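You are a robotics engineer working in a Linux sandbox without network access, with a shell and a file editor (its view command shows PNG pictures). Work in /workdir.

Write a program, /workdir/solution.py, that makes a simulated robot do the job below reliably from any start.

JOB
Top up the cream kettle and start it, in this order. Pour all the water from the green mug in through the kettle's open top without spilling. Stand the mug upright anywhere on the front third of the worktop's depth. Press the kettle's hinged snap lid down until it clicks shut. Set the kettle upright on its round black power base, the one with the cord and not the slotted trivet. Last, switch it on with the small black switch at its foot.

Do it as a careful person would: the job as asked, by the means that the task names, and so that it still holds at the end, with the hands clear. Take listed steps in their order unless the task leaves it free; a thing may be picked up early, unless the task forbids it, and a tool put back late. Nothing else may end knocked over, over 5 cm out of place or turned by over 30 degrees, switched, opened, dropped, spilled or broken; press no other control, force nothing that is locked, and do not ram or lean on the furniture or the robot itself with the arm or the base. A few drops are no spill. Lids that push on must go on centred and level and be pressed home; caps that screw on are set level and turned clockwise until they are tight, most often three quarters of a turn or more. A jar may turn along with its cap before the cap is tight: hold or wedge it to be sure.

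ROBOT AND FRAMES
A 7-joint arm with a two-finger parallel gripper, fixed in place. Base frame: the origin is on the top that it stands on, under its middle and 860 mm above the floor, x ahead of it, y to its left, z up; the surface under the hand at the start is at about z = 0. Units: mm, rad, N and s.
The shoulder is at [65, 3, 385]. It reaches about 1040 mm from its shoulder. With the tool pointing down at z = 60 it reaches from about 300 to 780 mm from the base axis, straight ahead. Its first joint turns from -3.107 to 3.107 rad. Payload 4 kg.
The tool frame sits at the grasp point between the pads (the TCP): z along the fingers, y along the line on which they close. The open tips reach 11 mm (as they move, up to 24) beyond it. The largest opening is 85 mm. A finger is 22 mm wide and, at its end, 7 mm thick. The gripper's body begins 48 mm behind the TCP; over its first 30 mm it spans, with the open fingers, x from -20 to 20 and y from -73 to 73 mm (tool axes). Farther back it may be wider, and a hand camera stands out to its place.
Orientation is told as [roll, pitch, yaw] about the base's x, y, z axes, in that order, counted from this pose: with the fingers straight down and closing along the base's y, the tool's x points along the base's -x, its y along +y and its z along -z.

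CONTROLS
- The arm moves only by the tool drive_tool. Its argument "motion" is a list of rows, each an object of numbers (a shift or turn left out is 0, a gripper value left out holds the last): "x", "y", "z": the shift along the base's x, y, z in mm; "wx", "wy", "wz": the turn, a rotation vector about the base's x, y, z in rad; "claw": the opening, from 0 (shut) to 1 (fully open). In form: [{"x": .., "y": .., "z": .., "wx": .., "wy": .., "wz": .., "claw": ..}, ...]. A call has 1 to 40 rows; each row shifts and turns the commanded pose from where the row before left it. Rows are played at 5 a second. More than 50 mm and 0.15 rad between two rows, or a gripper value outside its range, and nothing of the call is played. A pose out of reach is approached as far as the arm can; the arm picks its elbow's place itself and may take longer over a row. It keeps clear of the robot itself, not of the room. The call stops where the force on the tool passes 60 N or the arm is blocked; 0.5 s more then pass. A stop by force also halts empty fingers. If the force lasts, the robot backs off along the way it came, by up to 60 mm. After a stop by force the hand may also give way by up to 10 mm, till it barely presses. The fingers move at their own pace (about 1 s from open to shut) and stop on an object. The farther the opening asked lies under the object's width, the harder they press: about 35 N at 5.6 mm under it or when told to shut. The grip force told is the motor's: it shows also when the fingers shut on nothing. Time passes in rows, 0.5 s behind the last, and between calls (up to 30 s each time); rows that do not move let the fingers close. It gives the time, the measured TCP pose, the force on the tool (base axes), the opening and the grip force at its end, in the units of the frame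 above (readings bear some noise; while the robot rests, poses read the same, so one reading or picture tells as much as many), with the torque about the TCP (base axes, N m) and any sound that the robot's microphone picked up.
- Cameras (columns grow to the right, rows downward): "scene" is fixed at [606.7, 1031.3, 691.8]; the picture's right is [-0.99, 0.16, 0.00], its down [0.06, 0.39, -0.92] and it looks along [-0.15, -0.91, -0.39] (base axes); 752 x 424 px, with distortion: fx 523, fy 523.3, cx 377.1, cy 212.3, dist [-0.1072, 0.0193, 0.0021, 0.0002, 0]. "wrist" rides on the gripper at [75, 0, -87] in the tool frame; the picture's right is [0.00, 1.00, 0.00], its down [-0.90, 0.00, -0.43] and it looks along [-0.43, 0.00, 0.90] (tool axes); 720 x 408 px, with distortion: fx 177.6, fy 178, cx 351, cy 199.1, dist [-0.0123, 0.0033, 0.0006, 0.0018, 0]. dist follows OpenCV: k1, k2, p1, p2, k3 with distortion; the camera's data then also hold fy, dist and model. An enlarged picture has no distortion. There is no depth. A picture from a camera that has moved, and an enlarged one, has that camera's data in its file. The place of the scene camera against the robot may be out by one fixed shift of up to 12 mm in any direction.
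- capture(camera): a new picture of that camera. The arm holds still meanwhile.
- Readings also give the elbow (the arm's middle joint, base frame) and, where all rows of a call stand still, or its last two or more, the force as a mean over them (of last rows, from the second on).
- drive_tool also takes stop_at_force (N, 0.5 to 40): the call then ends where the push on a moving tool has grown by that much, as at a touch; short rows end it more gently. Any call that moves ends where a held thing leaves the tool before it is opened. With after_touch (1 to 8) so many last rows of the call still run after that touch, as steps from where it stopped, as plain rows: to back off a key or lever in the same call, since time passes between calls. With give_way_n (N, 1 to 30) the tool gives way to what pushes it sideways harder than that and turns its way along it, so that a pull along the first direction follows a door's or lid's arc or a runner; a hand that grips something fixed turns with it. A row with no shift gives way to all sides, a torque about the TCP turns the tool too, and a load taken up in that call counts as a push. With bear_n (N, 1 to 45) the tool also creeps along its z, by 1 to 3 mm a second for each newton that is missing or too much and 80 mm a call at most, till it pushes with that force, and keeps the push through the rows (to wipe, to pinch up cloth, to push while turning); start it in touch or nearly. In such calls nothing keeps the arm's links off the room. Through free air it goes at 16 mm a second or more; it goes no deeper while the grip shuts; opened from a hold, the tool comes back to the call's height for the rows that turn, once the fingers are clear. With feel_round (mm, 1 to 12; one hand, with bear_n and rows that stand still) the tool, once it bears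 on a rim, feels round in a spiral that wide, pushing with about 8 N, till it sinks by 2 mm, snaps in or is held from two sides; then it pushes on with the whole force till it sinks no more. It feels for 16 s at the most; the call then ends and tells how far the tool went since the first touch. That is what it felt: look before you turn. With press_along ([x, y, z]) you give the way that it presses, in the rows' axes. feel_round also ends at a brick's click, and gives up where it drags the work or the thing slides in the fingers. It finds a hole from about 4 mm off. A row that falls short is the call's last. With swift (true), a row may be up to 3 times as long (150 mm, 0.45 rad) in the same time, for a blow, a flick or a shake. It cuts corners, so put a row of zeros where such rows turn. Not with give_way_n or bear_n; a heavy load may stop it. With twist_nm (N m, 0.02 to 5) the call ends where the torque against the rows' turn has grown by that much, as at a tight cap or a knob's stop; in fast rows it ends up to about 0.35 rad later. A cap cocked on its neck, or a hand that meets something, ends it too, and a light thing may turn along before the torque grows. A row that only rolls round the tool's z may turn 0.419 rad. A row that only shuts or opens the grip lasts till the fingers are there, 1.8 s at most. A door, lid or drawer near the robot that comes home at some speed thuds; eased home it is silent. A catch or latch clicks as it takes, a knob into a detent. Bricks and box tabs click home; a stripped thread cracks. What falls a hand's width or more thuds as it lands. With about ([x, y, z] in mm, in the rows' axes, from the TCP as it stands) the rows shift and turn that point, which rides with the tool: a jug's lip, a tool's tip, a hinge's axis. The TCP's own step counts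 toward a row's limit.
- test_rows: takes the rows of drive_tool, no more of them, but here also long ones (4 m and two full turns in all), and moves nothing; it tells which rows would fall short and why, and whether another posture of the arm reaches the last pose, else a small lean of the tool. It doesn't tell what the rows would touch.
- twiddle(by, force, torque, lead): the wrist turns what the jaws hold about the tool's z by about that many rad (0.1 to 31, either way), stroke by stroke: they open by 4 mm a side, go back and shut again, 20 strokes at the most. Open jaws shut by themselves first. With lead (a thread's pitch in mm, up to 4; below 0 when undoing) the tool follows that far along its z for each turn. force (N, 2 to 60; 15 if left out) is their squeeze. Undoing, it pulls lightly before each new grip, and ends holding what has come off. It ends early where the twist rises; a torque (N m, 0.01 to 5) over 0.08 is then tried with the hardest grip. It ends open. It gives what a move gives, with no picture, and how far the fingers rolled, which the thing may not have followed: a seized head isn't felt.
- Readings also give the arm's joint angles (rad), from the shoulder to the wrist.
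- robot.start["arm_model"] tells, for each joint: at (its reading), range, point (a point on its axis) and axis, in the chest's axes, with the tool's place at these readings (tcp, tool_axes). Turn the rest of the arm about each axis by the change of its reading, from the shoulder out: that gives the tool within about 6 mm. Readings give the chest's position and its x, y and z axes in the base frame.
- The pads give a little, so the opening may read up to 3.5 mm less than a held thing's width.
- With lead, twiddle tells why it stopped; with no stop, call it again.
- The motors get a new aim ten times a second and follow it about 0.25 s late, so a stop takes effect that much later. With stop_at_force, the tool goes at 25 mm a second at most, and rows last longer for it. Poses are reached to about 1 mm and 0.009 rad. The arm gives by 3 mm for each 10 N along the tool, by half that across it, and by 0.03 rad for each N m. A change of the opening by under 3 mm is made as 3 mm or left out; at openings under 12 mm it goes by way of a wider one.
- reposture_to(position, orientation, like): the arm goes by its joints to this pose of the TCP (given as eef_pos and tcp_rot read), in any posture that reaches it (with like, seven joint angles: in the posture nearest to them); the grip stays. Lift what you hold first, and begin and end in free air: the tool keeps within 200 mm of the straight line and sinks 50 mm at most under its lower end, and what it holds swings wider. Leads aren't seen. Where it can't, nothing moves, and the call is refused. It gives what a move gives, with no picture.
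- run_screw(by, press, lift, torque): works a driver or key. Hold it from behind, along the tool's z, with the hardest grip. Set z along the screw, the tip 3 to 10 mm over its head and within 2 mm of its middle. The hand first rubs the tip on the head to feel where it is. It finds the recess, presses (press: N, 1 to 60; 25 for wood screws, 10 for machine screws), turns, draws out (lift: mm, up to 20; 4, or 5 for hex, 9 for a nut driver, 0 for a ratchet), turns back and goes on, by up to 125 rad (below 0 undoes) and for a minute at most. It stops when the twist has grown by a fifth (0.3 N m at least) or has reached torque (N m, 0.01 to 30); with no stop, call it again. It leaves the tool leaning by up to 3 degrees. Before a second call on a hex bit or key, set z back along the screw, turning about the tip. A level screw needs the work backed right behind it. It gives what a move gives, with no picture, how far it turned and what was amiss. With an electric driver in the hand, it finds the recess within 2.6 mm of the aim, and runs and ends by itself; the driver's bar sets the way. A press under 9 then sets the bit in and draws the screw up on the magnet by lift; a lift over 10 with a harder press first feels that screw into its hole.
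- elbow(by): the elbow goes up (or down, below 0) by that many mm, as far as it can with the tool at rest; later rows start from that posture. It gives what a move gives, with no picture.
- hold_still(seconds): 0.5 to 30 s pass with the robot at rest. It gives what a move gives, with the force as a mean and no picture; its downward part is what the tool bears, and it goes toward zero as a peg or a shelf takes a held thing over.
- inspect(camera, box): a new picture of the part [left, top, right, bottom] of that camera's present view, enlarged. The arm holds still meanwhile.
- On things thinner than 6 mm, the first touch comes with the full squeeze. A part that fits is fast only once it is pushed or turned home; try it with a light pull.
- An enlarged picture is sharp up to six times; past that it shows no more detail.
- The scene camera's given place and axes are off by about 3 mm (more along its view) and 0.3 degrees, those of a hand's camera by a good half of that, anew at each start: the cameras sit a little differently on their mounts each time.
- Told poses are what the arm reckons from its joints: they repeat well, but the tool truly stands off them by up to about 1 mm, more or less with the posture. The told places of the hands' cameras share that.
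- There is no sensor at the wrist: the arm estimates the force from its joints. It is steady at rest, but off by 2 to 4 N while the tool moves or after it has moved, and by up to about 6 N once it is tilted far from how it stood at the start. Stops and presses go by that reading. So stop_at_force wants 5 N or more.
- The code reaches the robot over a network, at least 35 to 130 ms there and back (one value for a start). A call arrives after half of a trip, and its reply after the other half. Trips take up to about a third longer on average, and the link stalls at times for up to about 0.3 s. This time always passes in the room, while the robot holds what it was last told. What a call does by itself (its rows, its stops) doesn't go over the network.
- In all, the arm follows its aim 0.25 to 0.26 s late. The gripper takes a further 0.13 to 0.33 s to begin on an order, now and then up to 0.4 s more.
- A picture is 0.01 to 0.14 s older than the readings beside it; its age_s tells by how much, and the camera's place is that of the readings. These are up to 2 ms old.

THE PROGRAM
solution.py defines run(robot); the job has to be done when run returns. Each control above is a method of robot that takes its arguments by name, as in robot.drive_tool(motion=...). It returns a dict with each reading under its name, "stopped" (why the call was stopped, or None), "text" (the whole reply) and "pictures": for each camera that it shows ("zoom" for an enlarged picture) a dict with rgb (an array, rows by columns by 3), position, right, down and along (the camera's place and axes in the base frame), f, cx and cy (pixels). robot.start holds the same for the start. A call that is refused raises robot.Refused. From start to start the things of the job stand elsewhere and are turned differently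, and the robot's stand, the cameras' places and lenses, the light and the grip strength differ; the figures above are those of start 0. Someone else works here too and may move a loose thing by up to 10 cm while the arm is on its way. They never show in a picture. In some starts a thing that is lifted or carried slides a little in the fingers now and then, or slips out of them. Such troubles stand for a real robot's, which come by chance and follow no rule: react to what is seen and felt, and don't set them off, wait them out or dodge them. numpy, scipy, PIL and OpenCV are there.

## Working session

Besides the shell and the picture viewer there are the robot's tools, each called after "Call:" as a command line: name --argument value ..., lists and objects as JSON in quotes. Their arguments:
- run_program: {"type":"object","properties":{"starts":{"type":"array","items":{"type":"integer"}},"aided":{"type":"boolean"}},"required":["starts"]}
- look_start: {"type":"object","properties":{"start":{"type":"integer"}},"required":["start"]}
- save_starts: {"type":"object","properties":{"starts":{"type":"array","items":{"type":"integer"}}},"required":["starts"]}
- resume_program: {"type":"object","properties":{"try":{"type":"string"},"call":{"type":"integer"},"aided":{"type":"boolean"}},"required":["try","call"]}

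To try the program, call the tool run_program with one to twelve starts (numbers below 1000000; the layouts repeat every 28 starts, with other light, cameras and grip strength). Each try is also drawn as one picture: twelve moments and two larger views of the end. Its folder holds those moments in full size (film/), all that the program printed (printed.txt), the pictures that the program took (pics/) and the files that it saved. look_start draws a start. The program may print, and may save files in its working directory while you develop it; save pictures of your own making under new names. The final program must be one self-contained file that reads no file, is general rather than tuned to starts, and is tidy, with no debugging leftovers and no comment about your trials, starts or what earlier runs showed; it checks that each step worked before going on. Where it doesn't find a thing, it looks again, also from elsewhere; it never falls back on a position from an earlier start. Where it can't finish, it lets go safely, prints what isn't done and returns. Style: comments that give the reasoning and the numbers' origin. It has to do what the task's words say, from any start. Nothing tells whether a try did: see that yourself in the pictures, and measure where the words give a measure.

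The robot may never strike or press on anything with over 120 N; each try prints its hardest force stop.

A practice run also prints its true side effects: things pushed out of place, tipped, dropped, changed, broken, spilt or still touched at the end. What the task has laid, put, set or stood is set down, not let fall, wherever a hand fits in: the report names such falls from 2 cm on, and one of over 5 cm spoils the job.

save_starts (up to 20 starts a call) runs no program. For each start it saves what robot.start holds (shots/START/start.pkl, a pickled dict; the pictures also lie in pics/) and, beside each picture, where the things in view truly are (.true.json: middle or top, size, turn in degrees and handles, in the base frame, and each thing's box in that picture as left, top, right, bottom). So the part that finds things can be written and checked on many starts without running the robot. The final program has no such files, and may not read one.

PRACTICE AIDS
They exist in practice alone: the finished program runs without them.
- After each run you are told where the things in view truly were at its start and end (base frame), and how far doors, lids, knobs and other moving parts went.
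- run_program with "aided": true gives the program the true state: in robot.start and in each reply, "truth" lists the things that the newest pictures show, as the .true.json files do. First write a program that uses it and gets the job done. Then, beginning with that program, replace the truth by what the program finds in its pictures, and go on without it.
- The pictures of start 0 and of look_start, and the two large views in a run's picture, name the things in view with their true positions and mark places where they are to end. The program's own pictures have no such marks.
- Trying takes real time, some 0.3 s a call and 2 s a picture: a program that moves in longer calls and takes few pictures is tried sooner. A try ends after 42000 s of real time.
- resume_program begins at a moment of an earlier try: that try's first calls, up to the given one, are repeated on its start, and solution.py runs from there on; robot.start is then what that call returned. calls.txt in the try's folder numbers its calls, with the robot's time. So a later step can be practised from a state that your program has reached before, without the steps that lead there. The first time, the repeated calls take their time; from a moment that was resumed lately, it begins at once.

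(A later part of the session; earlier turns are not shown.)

```bash
cd /workdir && ls && ls dev src && wc -l src/*.py && cat dev/mk.sh dev/clean.sh
```

```text
__pycache__
dev
pics
runs
shots
solution.py
src
start0
view
dev:
__pycache__
cal.py
cal2.py
cams.pkl
clean.sh
e1.py
e2.py
e3.py
e4.py
exp_base.py
f_models_param.py
fallback1.py
h_job_draw.py
k1.py
k2.py
k3.py
k4.py
k5.py
k6.py
k7.py
kin0.py
last.py
lib0.py
lk.py
load.py
log.py
looks.py
mk.sh
mont.py
onbase.pkl
par.json
par_base.json
par_kettle.json
par_mug.json
pr.sh
r0.py
r1.py
r2.py
r3.py
r4.py
r5.py
r6.py
r7.py
r8.py
src_topbar
src_v1
src_v2
src_v3
src_v4
src_v5
src_v6
stub.py
summ.py
t1.py
t10.py
t11.py
t12.py
t13.py
t14.py
t15.py
t16.py
t17.py
t18.py
t19.py
t2.py
t20.py
t21.py
t22.py
t23.py
t24.py
t25.py
t26.py
t27.py
t28.py
t29.py
t3.py
t30.py
t31.py
t32.py
t33.py
t34.py
t35.py
t36.py
t37.py
t4.py
t5.py
t6.py
t7.py
t8.py
t9.py
tru.py
truth.py
v1.py
v10.py
v11.py
v12.py
v13.py
v14.py
v15.py
v16.py
v17.py
v18.py
v19.py
v2.py
v20.py
v21.py
v22.py
v23.py
v24.py
v25.py
v26.py
v27.py
v28.py
v29.py
v3.py
v30.py
v31.py
v32.py
v4.py
v5.py
v6.py
v7.py
v8.py
v9.py
vis0.py
vis1.py
x1.py
x2.py
x3.py
x4.py
x5.py
x6.py
x7.py
x8.py
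x_common.py

src:
a_head.py
b_shapes.py
c_arm.py
d_ways.py
e_hand.py
f_models.py
g_eyes.py
h_job.py
  146 src/a_head.py
  240 src/b_shapes.py
  244 src/c_arm.py
  331 src/d_ways.py
   69 src/e_hand.py
   66 src/f_models.py
  442 src/g_eyes.py
  447 src/h_job.py
 1985 total
#!/bin/bash
cd /workdir; for f in src/?_*.py dev/x_common.py dev/$1; do cat $f; echo; echo; done > solution.py
#!/bin/bash
cd /workdir; python3 - <<'PY'
import glob,re
s="\n\n\n".join(open(f).read().strip("\n") for f in sorted(glob.glob("src/?_*.py")))+"\n"
s=re.sub(r"\n *self\.(score|match|other) = [^\n=]*\n","\n",s)
s=s.replace("still = self.match = ","still = ")
open("solution.py","w").write(s)
PY
```

```bash
cd /workdir && cat src/a_head.py src/b_shapes.py src/c_arm.py
```

```text
"""Top up the kettle from the mug, shut its lid, set it on its base and switch it on.

The program finds the worktop's corner, the mug, the kettle and the base by fitting
their shapes to its pictures. For each step it lists many ways to do it, plays them
through on a model of the arm and the room, and takes the one with the most room to
spare. It looks again just before each touch and checks each step after it.

Units are mm, rad and N. A pose is a 4 x 4 matrix in the base frame; most functions
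take stacks of poses or points, so that many ways are weighed at once.
"""
from collections import namedtuple
from contextlib import suppress
from functools import cache
from itertools import product

import cv2
import numpy as np
from scipy import ndimage
from scipy.sparse.csgraph import dijkstra
from scipy.spatial.transform import Rotation

EX, EY, UP = np.eye(3)
DEG = np.pi / 180
RANDOM = np.random.default_rng(0)


class Trouble(Exception):
    """A step can't go on as it was planned."""


# ---------------------------------------------------------------- poses

def unit(v):
    v = np.asarray(v, float)
    return v / np.maximum(np.linalg.norm(v, axis=-1, keepdims=True), 1e-12)


def times(amount, v):
    """Vectors v scaled by a stack of amounts."""
    return np.asarray(amount, float)[..., None] * v


def heading(angle):
    return times(np.cos(angle), EX) + times(np.sin(angle), EY)


def bearing(v):
    return np.arctan2(v[..., 1], v[..., 0])


def wrapped(angle):
    return (angle + np.pi) % (2 * np.pi) - np.pi


def turned(v):
    """The matrix of a rotation vector (Rodrigues)."""
    v = np.asarray(v, float)
    half = np.linalg.norm(v, axis=-1)[..., None, None] / (2 * np.pi)
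    k = np.cross(np.eye(3), v[..., None, :])
    return np.eye(3) + np.sinc(2 * half) * k + 0.5 * np.sinc(half) ** 2 * (k @ k)


def turn_vector(r):
    """The rotation vector of a matrix, for turns short of a half turn."""
    sine = (r - np.swapaxes(r, -1, -2))[..., [2, 0, 1], [1, 2, 0]] / 2
    cosine = (np.trace(r, axis1=-2, axis2=-1) - 1) / 2
    return times(np.arctan2(np.linalg.norm(sine, axis=-1), cosine), unit(sine))


def pose(place=(0, 0, 0), axes=np.eye(3)):
    place = np.asarray(place, float)
    t = np.zeros(np.broadcast_shapes(place.shape[:-1], axes.shape[:-2]) + (4, 4))
    t[..., :3, :3], t[..., :3, 3], t[..., 3, 3] = axes, place, 1
    return t


def place_of(t):
    return t[..., :3, 3]


def yaw_of(t):
    return bearing(t[..., 0])


def tilt_of(t):
    return np.arccos(np.clip(t[..., 2, 2], -1, 1))


def inverse(t):
    back = np.swapaxes(t[..., :3, :3], -1, -2)
    return pose(-(back @ t[..., :3, 3:])[..., 0], back)


def carried(t, points):
    """Points (..., n, 3) of a frame t, told in the frame that t is told in."""
    return points @ np.swapaxes(t[..., :3, :3], -1, -2) + t[..., None, :3, 3]


def upright(place, yaw):
    return pose(place, turned(times(yaw, UP)))


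def aimed(place, z, x):
    """A pose with its z along z and its x as near to x as can be."""
    z = unit(z)
    y = unit(np.cross(z, x))
    return pose(place, np.stack(np.broadcast_arrays(np.cross(y, z), y, z), -1))


def about(point, v):
    """The motion that turns by the rotation vector v about a point."""
    return pose(point, turned(v)) @ pose(-np.asarray(point, float))


def raised(t, by):
    return pose(times(by, UP)) @ t


def backed(t, by):
    """A tool pose drawn back along the fingers."""
    return t @ pose(times(by, -UP))


def gap_between(a, b):
    """The shift and the turn that lead from pose a to pose b."""
    return (place_of(b) - place_of(a),
            turn_vector(b[..., :3, :3] @ np.swapaxes(a[..., :3, :3], -1, -2)))


def part_way(a, b, share):
    shift, turn = gap_between(a, b)
    return pose(place_of(a) + times(share, shift), turned(times(share, turn)) @ a[..., :3, :3])


def chain(*keys, steps=1):
    """Stacks of key poses joined to paths (ways, poses, 4, 4), in straight steps."""
    keys = np.broadcast_arrays(*[k.reshape(-1, 4, 4) for k in keys])
    path = [part_way(a, b, (i + 1) / steps) for a, b in zip(keys, keys[1:]) for i in range(steps)]
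    return np.stack([keys[0]] + path, 1)


def choices(*options):
    """All combinations of the options, as one array for each."""
    return np.array(list(product(*options)), float).T


# ---------------------------------------------------------------- shapes
# The sizes of the things and the furniture were measured in enlarged pictures. A thing's
# frame is at the middle of its foot, with z up and x toward its handle.

MUG_RADIUS, MUG_HEIGHT = 39.0, 95.0
MUG_HANDLE = np.array([[38, 0, 78.7], [55, 0, 82], [69, 0, 72], [73, 0, 55], [67, 0, 37],
                       [55, 0, 23.7], [38, 0, 21]])  # the middle line of its loop
MUG_HANDLE_RADIUS = 5.5

KETTLE_HEIGHT, KETTLE_FOOT, KETTLE_RIM = 196.0, 78.0, 62.0  # height, radii
KETTLE_HANDLE = np.array([[60, 0, 177.4], [101, 0, 180.3], [115.6, 0, 172.5], [121.8, 0, 157],
                          [127, 0, 71], [120.4, 0, 52], [106, 0, 41.7], [73, 0, 36]])
KETTLE_HANDLE_RADIUS = 12.0
SPOUT = np.array([[-54, 0, 170], [-69, 0, 188]], float)
HINGE = np.array([61.5, 0, 199])
LID_OPEN, LID_AJAR = 82 * DEG, 3 * DEG  # standing open; lying on its catch
LID_RADIUS, LID_FRONT = 61.0, -46.0  # a disc with its front cut off for the spout
KNOB, KNOB_RADIUS = np.array([-13, 0, 230.0]), 13.0  # the middle of its top, lid shut
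SWITCH_YAW = -60 * DEG
SWITCH_PIVOT, SWITCH_TRAVEL = np.array([72, 0, 22.0]), 14 * DEG
PADDLE_MIDDLE, PADDLE_HALF = np.array([111.5, 0, 22]), np.array([14, 13, 4.0])
PRESS_POINT = np.array([115, 0, 26.0])

BASE_RADIUS, BASE_RIM, BASE_SEAT = 89.5, 23.0, 17.0  # radius, heights

# The room's frame is at the worktop's corner between its front edge and the side wall,
# with x along that edge toward the wall and y out to the front.
DEPTH = 750.0
CLUTTER, ROUND = 110.0, 35.0  # the height of the food behind the front third, and its rounding
FLAT = 18.0  # the height of the board and the trivet
FAR = 5000.0
ROOM_BOXES = np.array([
    [[20, -FAR, -FAR], [FAR, FAR, FAR]],  # side wall
    [[-FAR, -FAR, -FAR], [FAR, -755, FAR]],  # back wall
    [[-FAR, -FAR, 540], [-340, -570, 700]],  # shelf with what stands on it
    [[-490, -FAR, 410], [-450, -600, 560]],  # its bracket
    [[-322, -FAR, 20], [-274, -714, 185]],  # plug and hanging cord
    [[-65, 135, 195], [FAR, 700, 250]],  # towel rail
    [[-160, 220, 650], [FAR, 360, 890]],  # lamp
    [[-FAR, -FAR, 0], [-1050, -400, 280]],  # bottles
], float)
PLUG = np.array([-296, -722, 127.0])  # where the base's cord leaves it
UNSEEN = np.array([[-450, -300, 0], [0, 0, 310.0]])  # kept clear of till the kettle is found
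STAND_BOXES = np.array([  # base frame
    [[-110, -135, 0], [135, 232, 102]],  # plate
    [[-102, 135, 0], [-22, 215, 760]],  # post
    [[-100, 120, 750], [25, 230, 910]],  # its head
], float)


def to_box(p, low, high):
    d = np.maximum(low - p, p - high)
    return np.linalg.norm(np.maximum(d, 0), axis=-1) + np.minimum(d.max(-1), 0)


def to_slab(side, z, low, high):
    """Distance to an upright solid, from the distance to its side and the height."""
    ends = np.maximum(low - z, z - high)
    return (np.hypot(np.maximum(side, 0), np.maximum(ends, 0))
            + np.minimum(np.maximum(side, ends), 0))


def to_line(p, corners):
    best = np.inf
    for a, b in zip(corners, corners[1:]):
        share = np.clip((p - a) @ (b - a) / ((b - a) @ (b - a)), 0, 1)
        best = np.minimum(best, np.linalg.norm(p - a - times(share, b - a), axis=-1))
    return best


def ring(radius, z, count, middle=(0, 0, 0)):
    return radius * heading(np.arange(count) * 2 * np.pi / count) + z * UP + middle


def balls(points, radius):
    points = np.asarray(points, float).reshape(-1, 3)
    return np.column_stack([points, np.full(len(points), radius)])


def kettle_radius(z):
    return np.interp(z, [20, KETTLE_HEIGHT - 6], [KETTLE_FOOT, KETTLE_RIM])


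def lid_frame(angle):
    return about(HINGE, times(angle, EY))


def switch_frame(angle=0.0):
    return upright((0, 0, 0), SWITCH_YAW) @ about(SWITCH_PIVOT, times(angle, EY))


def to_mug(p):
    body = to_slab(np.hypot(p[..., 0], p[..., 1]) - MUG_RADIUS, p[..., 2], 0, MUG_HEIGHT)
    return np.minimum(body, to_line(p, MUG_HANDLE) - MUG_HANDLE_RADIUS)


def to_lid(p, angle):
    p = carried(inverse(lid_frame(angle)), p)
    side = np.maximum(np.hypot(p[..., 0], p[..., 1]) - LID_RADIUS, LID_FRONT - p[..., 0])
    dome = KETTLE_HEIGHT + 7 + np.clip(-0.3 * side, 0, 12)
    knob = np.hypot(p[..., 0] - KNOB[0], p[..., 1]) - KNOB_RADIUS
    return np.minimum(to_slab(side, p[..., 2], KETTLE_HEIGHT, dome),
                      to_slab(knob, p[..., 2], KNOB[2] - 11, KNOB[2]))


def to_kettle_body(p):
    side = np.hypot(p[..., 0], p[..., 1]) - kettle_radius(p[..., 2])
    return np.minimum.reduce([to_slab(side, p[..., 2], 0, KETTLE_HEIGHT), to_line(p, SPOUT) - 9,
                              to_line(p, KETTLE_HANDLE) - KETTLE_HANDLE_RADIUS])


def to_switch(p):
    p = carried(inverse(switch_frame()), p)
    return to_box(p, PADDLE_MIDDLE - PADDLE_HALF, PADDLE_MIDDLE + PADDLE_HALF)


# Balls (x, y, z, radius) that stand for a thing while it is carried.
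MUG_BALLS = np.vstack([balls(ring(MUG_RADIUS - 5, z, 14), 5) for z in (4, 26, 48, 70, 91)]
                      + [balls(MUG_HANDLE, MUG_HANDLE_RADIUS)])
KETTLE_JUTS = np.vstack([  # handle and switch
    balls(KETTLE_HANDLE[1:-1], KETTLE_HANDLE_RADIUS),
    balls(carried(switch_frame(), PADDLE_MIDDLE + [[9, -9, 0], [9, 9, 0]]), 5)])
KETTLE_BALLS = np.vstack([balls(ring(kettle_radius(z) - 12, z, 12), 12) for z in (12, 100, 190)]
                         + [KETTLE_JUTS, balls(SPOUT, 9), balls(KNOB, 10)])

FULL_OPENING = 85.0
FINGER_WIDTH = 22.0


def knuckle(opening):
    """(y, z) of a finger's joint: it swings on a link of 57.5 mm about (13, -77.5)."""
    y = opening / 2 + 7.7
    return np.array([y, -77.5 + np.sqrt(57.5 ** 2 - (y - 13) ** 2)])


def tip_reach(opening):
    """How far the tips stand beyond the TCP: 11 mm when open, 24 mm when shut."""
    return knuckle(opening)[1] + 44.5


def finger_balls(opening):
    joint = knuckle(opening)
    outer = joint + [18, -6.5]
    swing = np.arcsin((knuckle(FULL_OPENING)[0] - 13) / 57.5) - np.arcsin((joint[0] - 13) / 57.5)
    crank = np.array([30.6, -83.5]) + 31.7 * np.array([np.cos(swing - 0.12), np.sin(swing - 0.12)])
    parts = [(np.linspace([opening / 2 + 4, joint[1] + 11], [opening / 2 + 4, joint[1] + 40.5], 4),
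              7, 4),  # pad
             ([joint + [1, 12], joint + [8, 2]], 6, 7),  # its back
             (np.linspace(joint, [13, -77.5], 4)[:3], 12.5, 7),  # inner link
             (np.linspace(outer, crank, 4), 7, 7)]  # outer link
    return np.vstack([balls([(sx * x, sy * y, z) for y, z in line], radius)
                      for line, x, radius in parts for sx in (-1, 1) for sy in (-1, 1)])


PALM_BALLS = np.vstack([
    balls([(x, y, -58) for x in (-9, 9) for y in (-15, 0, 15)], 10),
    balls([(0, y, -78) for y in (-18, 18)], 21),
    balls([(0, 0, z) for z in (-112, -140, -170, -200, -235)], 42),  # the wrist's barrel
    balls([(-38, y, z) for y in (-10, 10) for z in (-90, -113)], 18),  # the box on its back
    balls([(82, 0, -99)], 24), balls([(56, 0, -116)], 11),  # camera and stalk
    balls([(57, y, -148) for y in (-25, 0, 25)], 27)])  # the housing behind them


def hand_balls(opening):
    return np.vstack([finger_balls(opening), PALM_BALLS])


def least_gap(distance, frames, parts):
    """How near balls that ride on each of the frames come to a shape."""
    return (distance(carried(frames, parts[..., :3])) - parts[..., 3]).min(-1)


class World:
    """Where things are known to be, and how far points are from them."""

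    def __init__(self):
        self.room = self.mug = self.kettle = self.base = None
        self.lid = LID_OPEN
        self.tall = None  # a function: how far points are, sideways, from tall things near the base

    def but(self, **changes):
        other = World()
        other.__dict__.update(self.__dict__, **changes)
        return other

    def plug(self):
        return carried(self.room, PLUG[None])[0]

    def on_front_third(self, thing, radius):
        return abs(place_of(inverse(self.room) @ thing)[1] + DEPTH / 6) < DEPTH / 6 - radius

    def to_kettle(self, p, skip):
        d = to_kettle_body(p)
        if "lid" not in skip:
            d = np.minimum(d, to_lid(p, self.lid))
        return d if "switch" in skip else np.minimum(d, to_switch(p))

    def to_clutter(self, p):
        """All behind the front third counts as taken, but for what was seen to be low. Around
        a mug or kettle that reaches into it, there is room as far back as that thing goes."""
        def to_back(q):
            return carried(inverse(self.room), q)[..., 1] + DEPTH / 3

        side = back = to_back(p)
        for thing, parts, around in ((self.mug, MUG_BALLS, 110), (self.kettle, KETTLE_BALLS, 170)):
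            if thing is not None:
                reach = np.clip(12 - least_gap(to_back, thing, parts), 0, 130)
                out = np.linalg.norm((p - place_of(thing))[..., :2], axis=-1)
                side = np.maximum(side, np.minimum(back + reach, around - out))
        low = to_slab(side, p[..., 2], -FAR, FLAT)
        if self.tall is not None:
            side = np.maximum(side, self.tall(p))
        return np.minimum(low, to_slab(side + ROUND, p[..., 2], -FAR, CLUTTER - ROUND) - ROUND)

    def distance(self, points, skip=()):
        p = points.reshape(-1, 3)
        d = np.full(len(p), 150.0)  # farther than this is all the same

        def meet(near, shape):
            d[near] = np.minimum(d[near], shape(p[near]))

        for boxes, at in ((STAND_BOXES, p), (ROOM_BOXES, carried(inverse(self.room), p))):
            for low, high in boxes:
                near = ((at > low - 150) & (at < high + 150)).all(-1)
                d[near] = np.minimum(d[near], to_box(at[near], low, high))
        if self.kettle is None:
            d = np.minimum(d, to_box(at, *UNSEEN))
        if "top" not in skip:
            d = np.minimum(d, to_slab(at[:, 1], p[:, 2], -FAR, 0))
        if "clutter" not in skip:
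            meet(p[:, 2] < CLUTTER + 150, self.to_clutter)
        for name, shape, reach in (("mug", to_mug, 180),
                                   ("kettle", lambda q: self.to_kettle(q, skip), 280)):
            frame = getattr(self, name)
            if frame is not None and name not in skip:
                near = np.linalg.norm(p - place_of(frame) - 0.5 * reach * UP, axis=-1) < reach
                meet(near, lambda q: shape(carried(inverse(frame), q)))
        return d.reshape(points.shape[:-1])


# ---------------------------------------------------------------- the arm and its plans

# The weights (N) of upper arm, forearm and hand in an arm of this build, how many joints bear
# each, and what the motors hold (N mm) by this reckoning. Beyond that the arm sinks.
LINK_WEIGHTS, BORNE_BY = [23.0, 16.0, 21.0], np.array([3, 5, 7, 7])
STRENGTH = np.array([36.0] * 4 + [8.3] * 3) * 1000


class Arm:
    """Kinematics from the arm's own model, for stacks of joint angles."""

    def __init__(self, start):
        model = start["arm_model"]
        chest = pose(start["chest position"], np.array(start["chest axes"]).T)
        self.at, self.limits = np.array(model["at"]), np.array(model["range"])
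        self.points = carried(chest, np.array(model["point"]))
        self.axes = unit(np.array(model["axis"]) @ chest[:3, :3].T)
        x, _, z = np.array(model["tool_axes"])
        self.tool = chest @ aimed(model["tcp"], z, x)
        self.shoulder = self.points[1]
        elbow, wrist = self.points[3], self.points[5]
        self.reach = np.linalg.norm(elbow - self.shoulder) + np.linalg.norm(wrist - elbow)
        self.wrist = carried(inverse(self.tool), wrist[None])

    def forward(self, q):
        """The tool's pose, and a point on each joint's axis with that axis."""
        turns = turned(times(q - self.at, self.axes))
        r, shift, points, axes = np.eye(3), np.zeros(q.shape[:-1] + (3,)), [], []
        for i in range(7):
            points.append(r @ self.points[i] + shift)
            r = r @ turns[..., i, :, :]
            axes.append(r @ self.axes[i])
            shift = points[-1] - r @ self.points[i]
        return pose(shift, r) @ self.tool, np.stack(points, -2), np.stack(axes, -2)

    def solve(self, q, goal, rounds):
        """Steps of least joint motion toward a pose, which is how the arm itself moves.
        Gives the angles and whether they reach the pose."""
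        for i in range(rounds + 1):
            tool, points, axes = self.forward(q)
            shift, turn = gap_between(tool, goal)
            miss = np.concatenate([shift / 1000, turn], -1)
            if i == rounds:
                return q, np.abs(miss).max(-1) < 0.002
            j = np.concatenate([np.cross(axes, place_of(tool)[..., None, :] - points) / 1000,
                                axes], -1)
            gram = np.swapaxes(j, -1, -2) @ j + 1e-5 * np.eye(6)
            step = (j @ np.linalg.solve(gram, miss[..., None]))[..., 0]
            step /= np.maximum(1, np.abs(step).max(-1, keepdims=True) / 0.5)
            q = np.clip(q + step, *self.limits.T)

    def postures(self, goals):
        """One posture for each goal, from a random elbow-up guess."""
        wrist = carried(goals, self.wrist)[:, 0] - self.shoulder
        swing = RANDOM.uniform(-1.45, 1.45, len(goals))
        q = np.array([0, 0.6, 0, 1.4, 0, 0.8, 0]) + RANDOM.uniform(-1, 1, (len(goals), 7)) * [
            0, 0.3, 0, 0.3, 2.0, 1.0, 2.6]
        q[:, 1] += 0.35 * swing ** 2
        q[:, 0], q[:, 2] = bearing(wrist) + 0.7 * swing, 1.2 * swing
        q, reached = self.solve(q, goals, 20)
        return q, reached & (q[:, 1] > -0.3)  # not those that reach over the back

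    def spare_angle(self, q):
        return np.minimum(q - self.limits[:, 0], self.limits[:, 1] - q).min(-1)

    def in_reach(self, tools):
        """A quick test by the wrist's distance; the folded elbow leaves it 245 mm out."""
        d = np.linalg.norm(carried(tools, self.wrist)[..., 0, :] - self.shoulder, axis=-1)
        return (d < self.reach - 8) & (d > 255)

    def strain(self, q, weight, centre):
        """The largest share of its strength that a motor needs for the arm and a load."""
        tool, points, axes = self.forward(q)
        shoulder, elbow, wrist = (points[..., i, :] for i in (1, 3, 5))
        lumps = (shoulder + 0.57 * (elbow - shoulder), elbow + 0.6 * (wrist - elbow),
                 wrist + 146 * tool[..., :3, 2], centre)
        torque = sum(times(w, np.arange(7) < joints) * np.cross(lump[..., None, :] - points, axes)[..., 2]
                     for lump, w, joints in zip(lumps, LINK_WEIGHTS + [weight], BORNE_BY))
        return (np.abs(torque) / STRENGTH).max(-1)

    def clearance(self, q, world):
        """How near the links come to the room, and the hand to the links."""
        tool, points, _ = self.forward(q)
        shoulder, elbow, wrist = (points[..., i, None, :] for i in (1, 3, 5))
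        upper = shoulder + times(np.linspace(0, 1, 6), elbow - shoulder)
        fore = elbow + times(np.linspace(0.2, 1, 5), wrist - elbow)
        # The links are 90 mm thick; the housings of their joints stand out sideways.
        radii = np.array([55, 58, 65, 70, 62, 55, 50, 52, 60])
        room = (world.distance(np.concatenate([upper[..., 2:, :], fore], -2)) - radii).min(-1)
        column = self.shoulder - times([0, 80, 160, 240], UP)
        own = np.concatenate([upper[..., 1:4, :], np.broadcast_to(column, q.shape[:-1] + (4, 3))], -2)
        hand = carried(tool, np.array([[0, 0, 0], [0, 0, -70], [40, 0, -125], [0, 0, -220.0]]))
        apart = np.linalg.norm(hand[..., None, :] - own[..., None, :, :], axis=-1).min((-1, -2))
        return np.minimum(room, apart - 130)


# A stretch of a plan: paths of the tool (ways, poses, 4, 4), the fingers' opening, the
# clearance that it needs, what the hand may touch, and what it carries as (its balls, its
# pose in the tool's frame for each way, what it may touch), and how much that weighs.
Leg = namedtuple("Leg", "path opening margin touch load weight", defaults=(15.0, (), None, 0.0))
Plan = namedtuple("Plan", "index paths posture cost")

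ARM_MARGIN = 12.0
JOINT_MARGIN = 0.16  # nearer to a joint's end the arm leaves the path of least motion


def spare_room(arm, world, legs, strict=1.0):
    """For each way, the least clearance that hand and load have beyond each leg's margin.
    The legs' ends come first, since most ways fail there."""
    spare = np.where(np.all([arm.in_reach(leg.path).all(1) for leg in legs], 0), np.inf, -1)
    for part, leg in product((np.s_[-1:], np.s_[:-1]), legs[::-1]):
        live = spare > 0
        path = leg.path[live, part]
        if not path.size:
            continue
        room = least_gap(lambda p: world.distance(p, leg.touch), path, hand_balls(leg.opening))
        if leg.load:
            parts, held, touch = leg.load
            path = path @ np.broadcast_to(held, (len(live), 4, 4))[live, None]
            room = np.minimum(room, least_gap(lambda p: world.distance(p, touch), path, parts))
        spare[live] = np.minimum(spare[live], room.min(-1) - strict * leg.margin)
    return spare


def arm_cost(arm, world, legs, ways, q, strict):
    """Follows these ways of the legs from the postures q. The cost grows as joints near their
    ends or their strength, as links near the room, and where joints must race; it is endless
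    where a way can't be gone."""
    path = np.concatenate([leg.path for leg in legs], 1)[ways]
    cost = np.full(len(q), np.inf)
    live, angles = np.arange(len(q)), q[:, None]
    for i in range(path.shape[1]):
        q, fine = arm.solve(angles[:, -1], path[live, i], 3)
        fine &= (arm.spare_angle(q) > strict * JOINT_MARGIN) & (np.abs(q - angles[:, -1]).max(1) < 0.7)
        live, angles = live[fine], np.concatenate([angles, q[:, None]], 1)[fine]
        if not len(live):
            return cost
    joints = arm.spare_angle(angles).min(1)
    race = np.abs(np.diff(angles, axis=1)).max((1, 2))
    angles = angles[:, 1:]
    room = arm.clearance(angles, world).min(1)
    weight = np.concatenate([np.full(leg.path.shape[1], leg.weight) for leg in legs])
    loads = np.concatenate([leg.path @ leg.load[1][..., None, :, :] if leg.load else leg.path
                            for leg in legs], 1)
    strain = arm.strain(angles, weight, place_of(loads[ways[live]] @ pose(60 * UP)))
    # A straight wrist whose hinge lies in the arm's plane is locked: to tip the tool a little
    # the whole elbow has to swing, and under a load that can overtax the shoulder.
    lock = np.maximum(0.7 - np.hypot(np.sin(angles[..., 5]), np.cos(angles[..., 4])), 0)
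    strain, lock = strain.max(1), (lock * strain).max(1)
    cost[live] = np.where((room > ARM_MARGIN) & (strain < 1.04 - 0.04 * strict), 0, np.inf) + (
        2 * np.maximum(0.45 - joints, 0) + np.maximum(50 - room, 0) / 60 + 12 * lock ** 2
        + 2 * np.maximum(race - 0.4, 0) + np.maximum((strain - 0.88) / 0.11, 0) ** 2)
    return cost


def best_way(arm, world, ways, posture=None, near=None, patience=16):
    """The cheapest way that hand and arm can go, or None. `ways` are their costs and a
    function that gives the legs of some of them. The way begins in the given posture, or
    else in the one that suits it best, with a small preference for those near to `near`."""
    cost, legs_of = ways
    order = np.argsort(cost + RANDOM.uniform(0, 0.05, len(cost)))[:np.isfinite(cost).sum()]
    # Once the arm is on a way, half the margins will do, since things have been measured anew.
    best, strict, roomy = (None, 1, 10) if posture is None else (None, 0.5, 18)
    while patience and len(order) and not (best and best.cost < cost[order[0]] + 0.2):
        pool, total = order[:0], np.zeros(0)
        while len(order) and len(pool) < 24:
            batch, order = order[:60], order[60:]
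            room = spare_room(arm, world, legs_of(batch), strict)
            pool = np.r_[pool, batch[room > 0]]
            total = np.r_[total, (cost[batch] + np.maximum(1 - room / roomy, 0) ** 2 * roomy / 25)[room > 0]]
        if not len(pool):
            break
        patience -= 1
        legs = legs_of(pool)
        if posture is None:
            tried = np.repeat(np.arange(len(pool)), max(8, 200 // len(pool)))
            q, fine = arm.postures(legs[0].path[tried, 0])
        else:
            tried = np.arange(len(pool))
            q, fine = arm.solve(np.tile(posture, (len(pool), 1)), legs[0].path[:, 0], 6)
        tried, q = tried[fine], q[fine]
        total = total[tried] + arm_cost(arm, world, legs, tried, q, strict)
        if near is not None:
            total += 0.02 * np.abs(q - near).sum(1)
        if total.min(initial=np.inf) < (best.cost if best else np.inf):
            i = np.argmin(total)
            best = Plan(pool[tried[i]], [leg.path[tried[i]] for leg in legs], q[i], total[i])
    return best


def find_route(arm, world, start, goal, opening):
    """Postures from start to goal with straight, clear joint moves between them. The stops
    to choose from are retreats from both ends, postures with the hand in the free air ahead,
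    and random ones between those. A move is only checked once the shortest route wants it."""
    hand, ends = hand_balls(opening), np.array([start, goal])

    def room(q):
        return np.minimum(arm.clearance(q, world), least_gap(world.distance, arm.forward(q)[0], hand))

    def clear(a, b):
        q = np.linspace(a, b, 2 + int(np.abs(a - b).sum() / 0.04))
        # 30 mm to spare, but near the route's ends, which may be closer to things.
        need = (end_room[:, None] - 4 + 40 * np.abs(q - ends[:, None]).max(-1)).min(0)
        return (room(q) > np.minimum(need, 30)).all()

    end_room = room(ends)
    if clear(start, goal):
        return ends
    end, up, back = choices([0, 1], [0, 70, 150, 260, 380], [0, 60, 120])
    retreats = ends[end.astype(int)]
    retreats = arm.solve(retreats, raised(backed(arm.forward(retreats)[0], back), up), 8)[0]
    retreats = retreats[room(retreats) > end_room[end.astype(int)]]
    # With the upper arm upright, the first and third joints can unwind against each other.
    shoulders = [(start[0] + by, 0, start[2] + by) for by in (-0.9, 0, 0.9)]
    ahead = np.array([[*shoulder, 1.45, q[4], np.clip(q[5], -1.4, 1.4), q[6]]
                      for shoulder in shoulders + [(0, 0, 0), (-0.5, 0.3, 0), (0.5, 0.3, 0)]
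                      for q in (start, ends.mean(0), goal)])
    for spread in (0.2, 0.4, 0.7, 1.0):
        a, b = (group[RANDOM.integers(0, len(group), 400)]
                for group in (np.vstack([ends, retreats]), np.vstack([ends, ahead])))
        stops = a + RANDOM.uniform(0, 1, (400, 1)) * (b - a)
        stops += RANDOM.normal(size=stops.shape) * RANDOM.uniform(0, spread, (400, 1))
        stops = np.vstack([ahead, stops])
        fine = (arm.spare_angle(stops) > JOINT_MARGIN) & (room(stops) > 42)
        stops = np.vstack([ends, retreats, stops[fine][:80]])
        length = np.linalg.norm((stops[:, None] - stops) * [1, 1, 0.7, 0.8, 0.5, 0.6, 0.3], axis=-1)
        length = length ** 1.3 + 0.25
        passed = set()
        for _ in range(400):
            total, before = dijkstra(length, indices=0, return_predecessors=True)
            if np.isinf(total[1]):
                break
            route = [1]
            while route[0]:
                route.insert(0, before[route[0]])
            for i, j in zip(route, route[1:]):
                if (i, j) not in passed and not clear(stops[i], stops[j]):
                    length[i, j] = length[j, i] = np.inf
                    length[[i, j]] += 0.04  # so that the search turns from stops that lead nowhere
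                    break
                passed.add((i, j))
            else:
                return stops[route]
    raise Trouble("there is no clear route for the arm")
```

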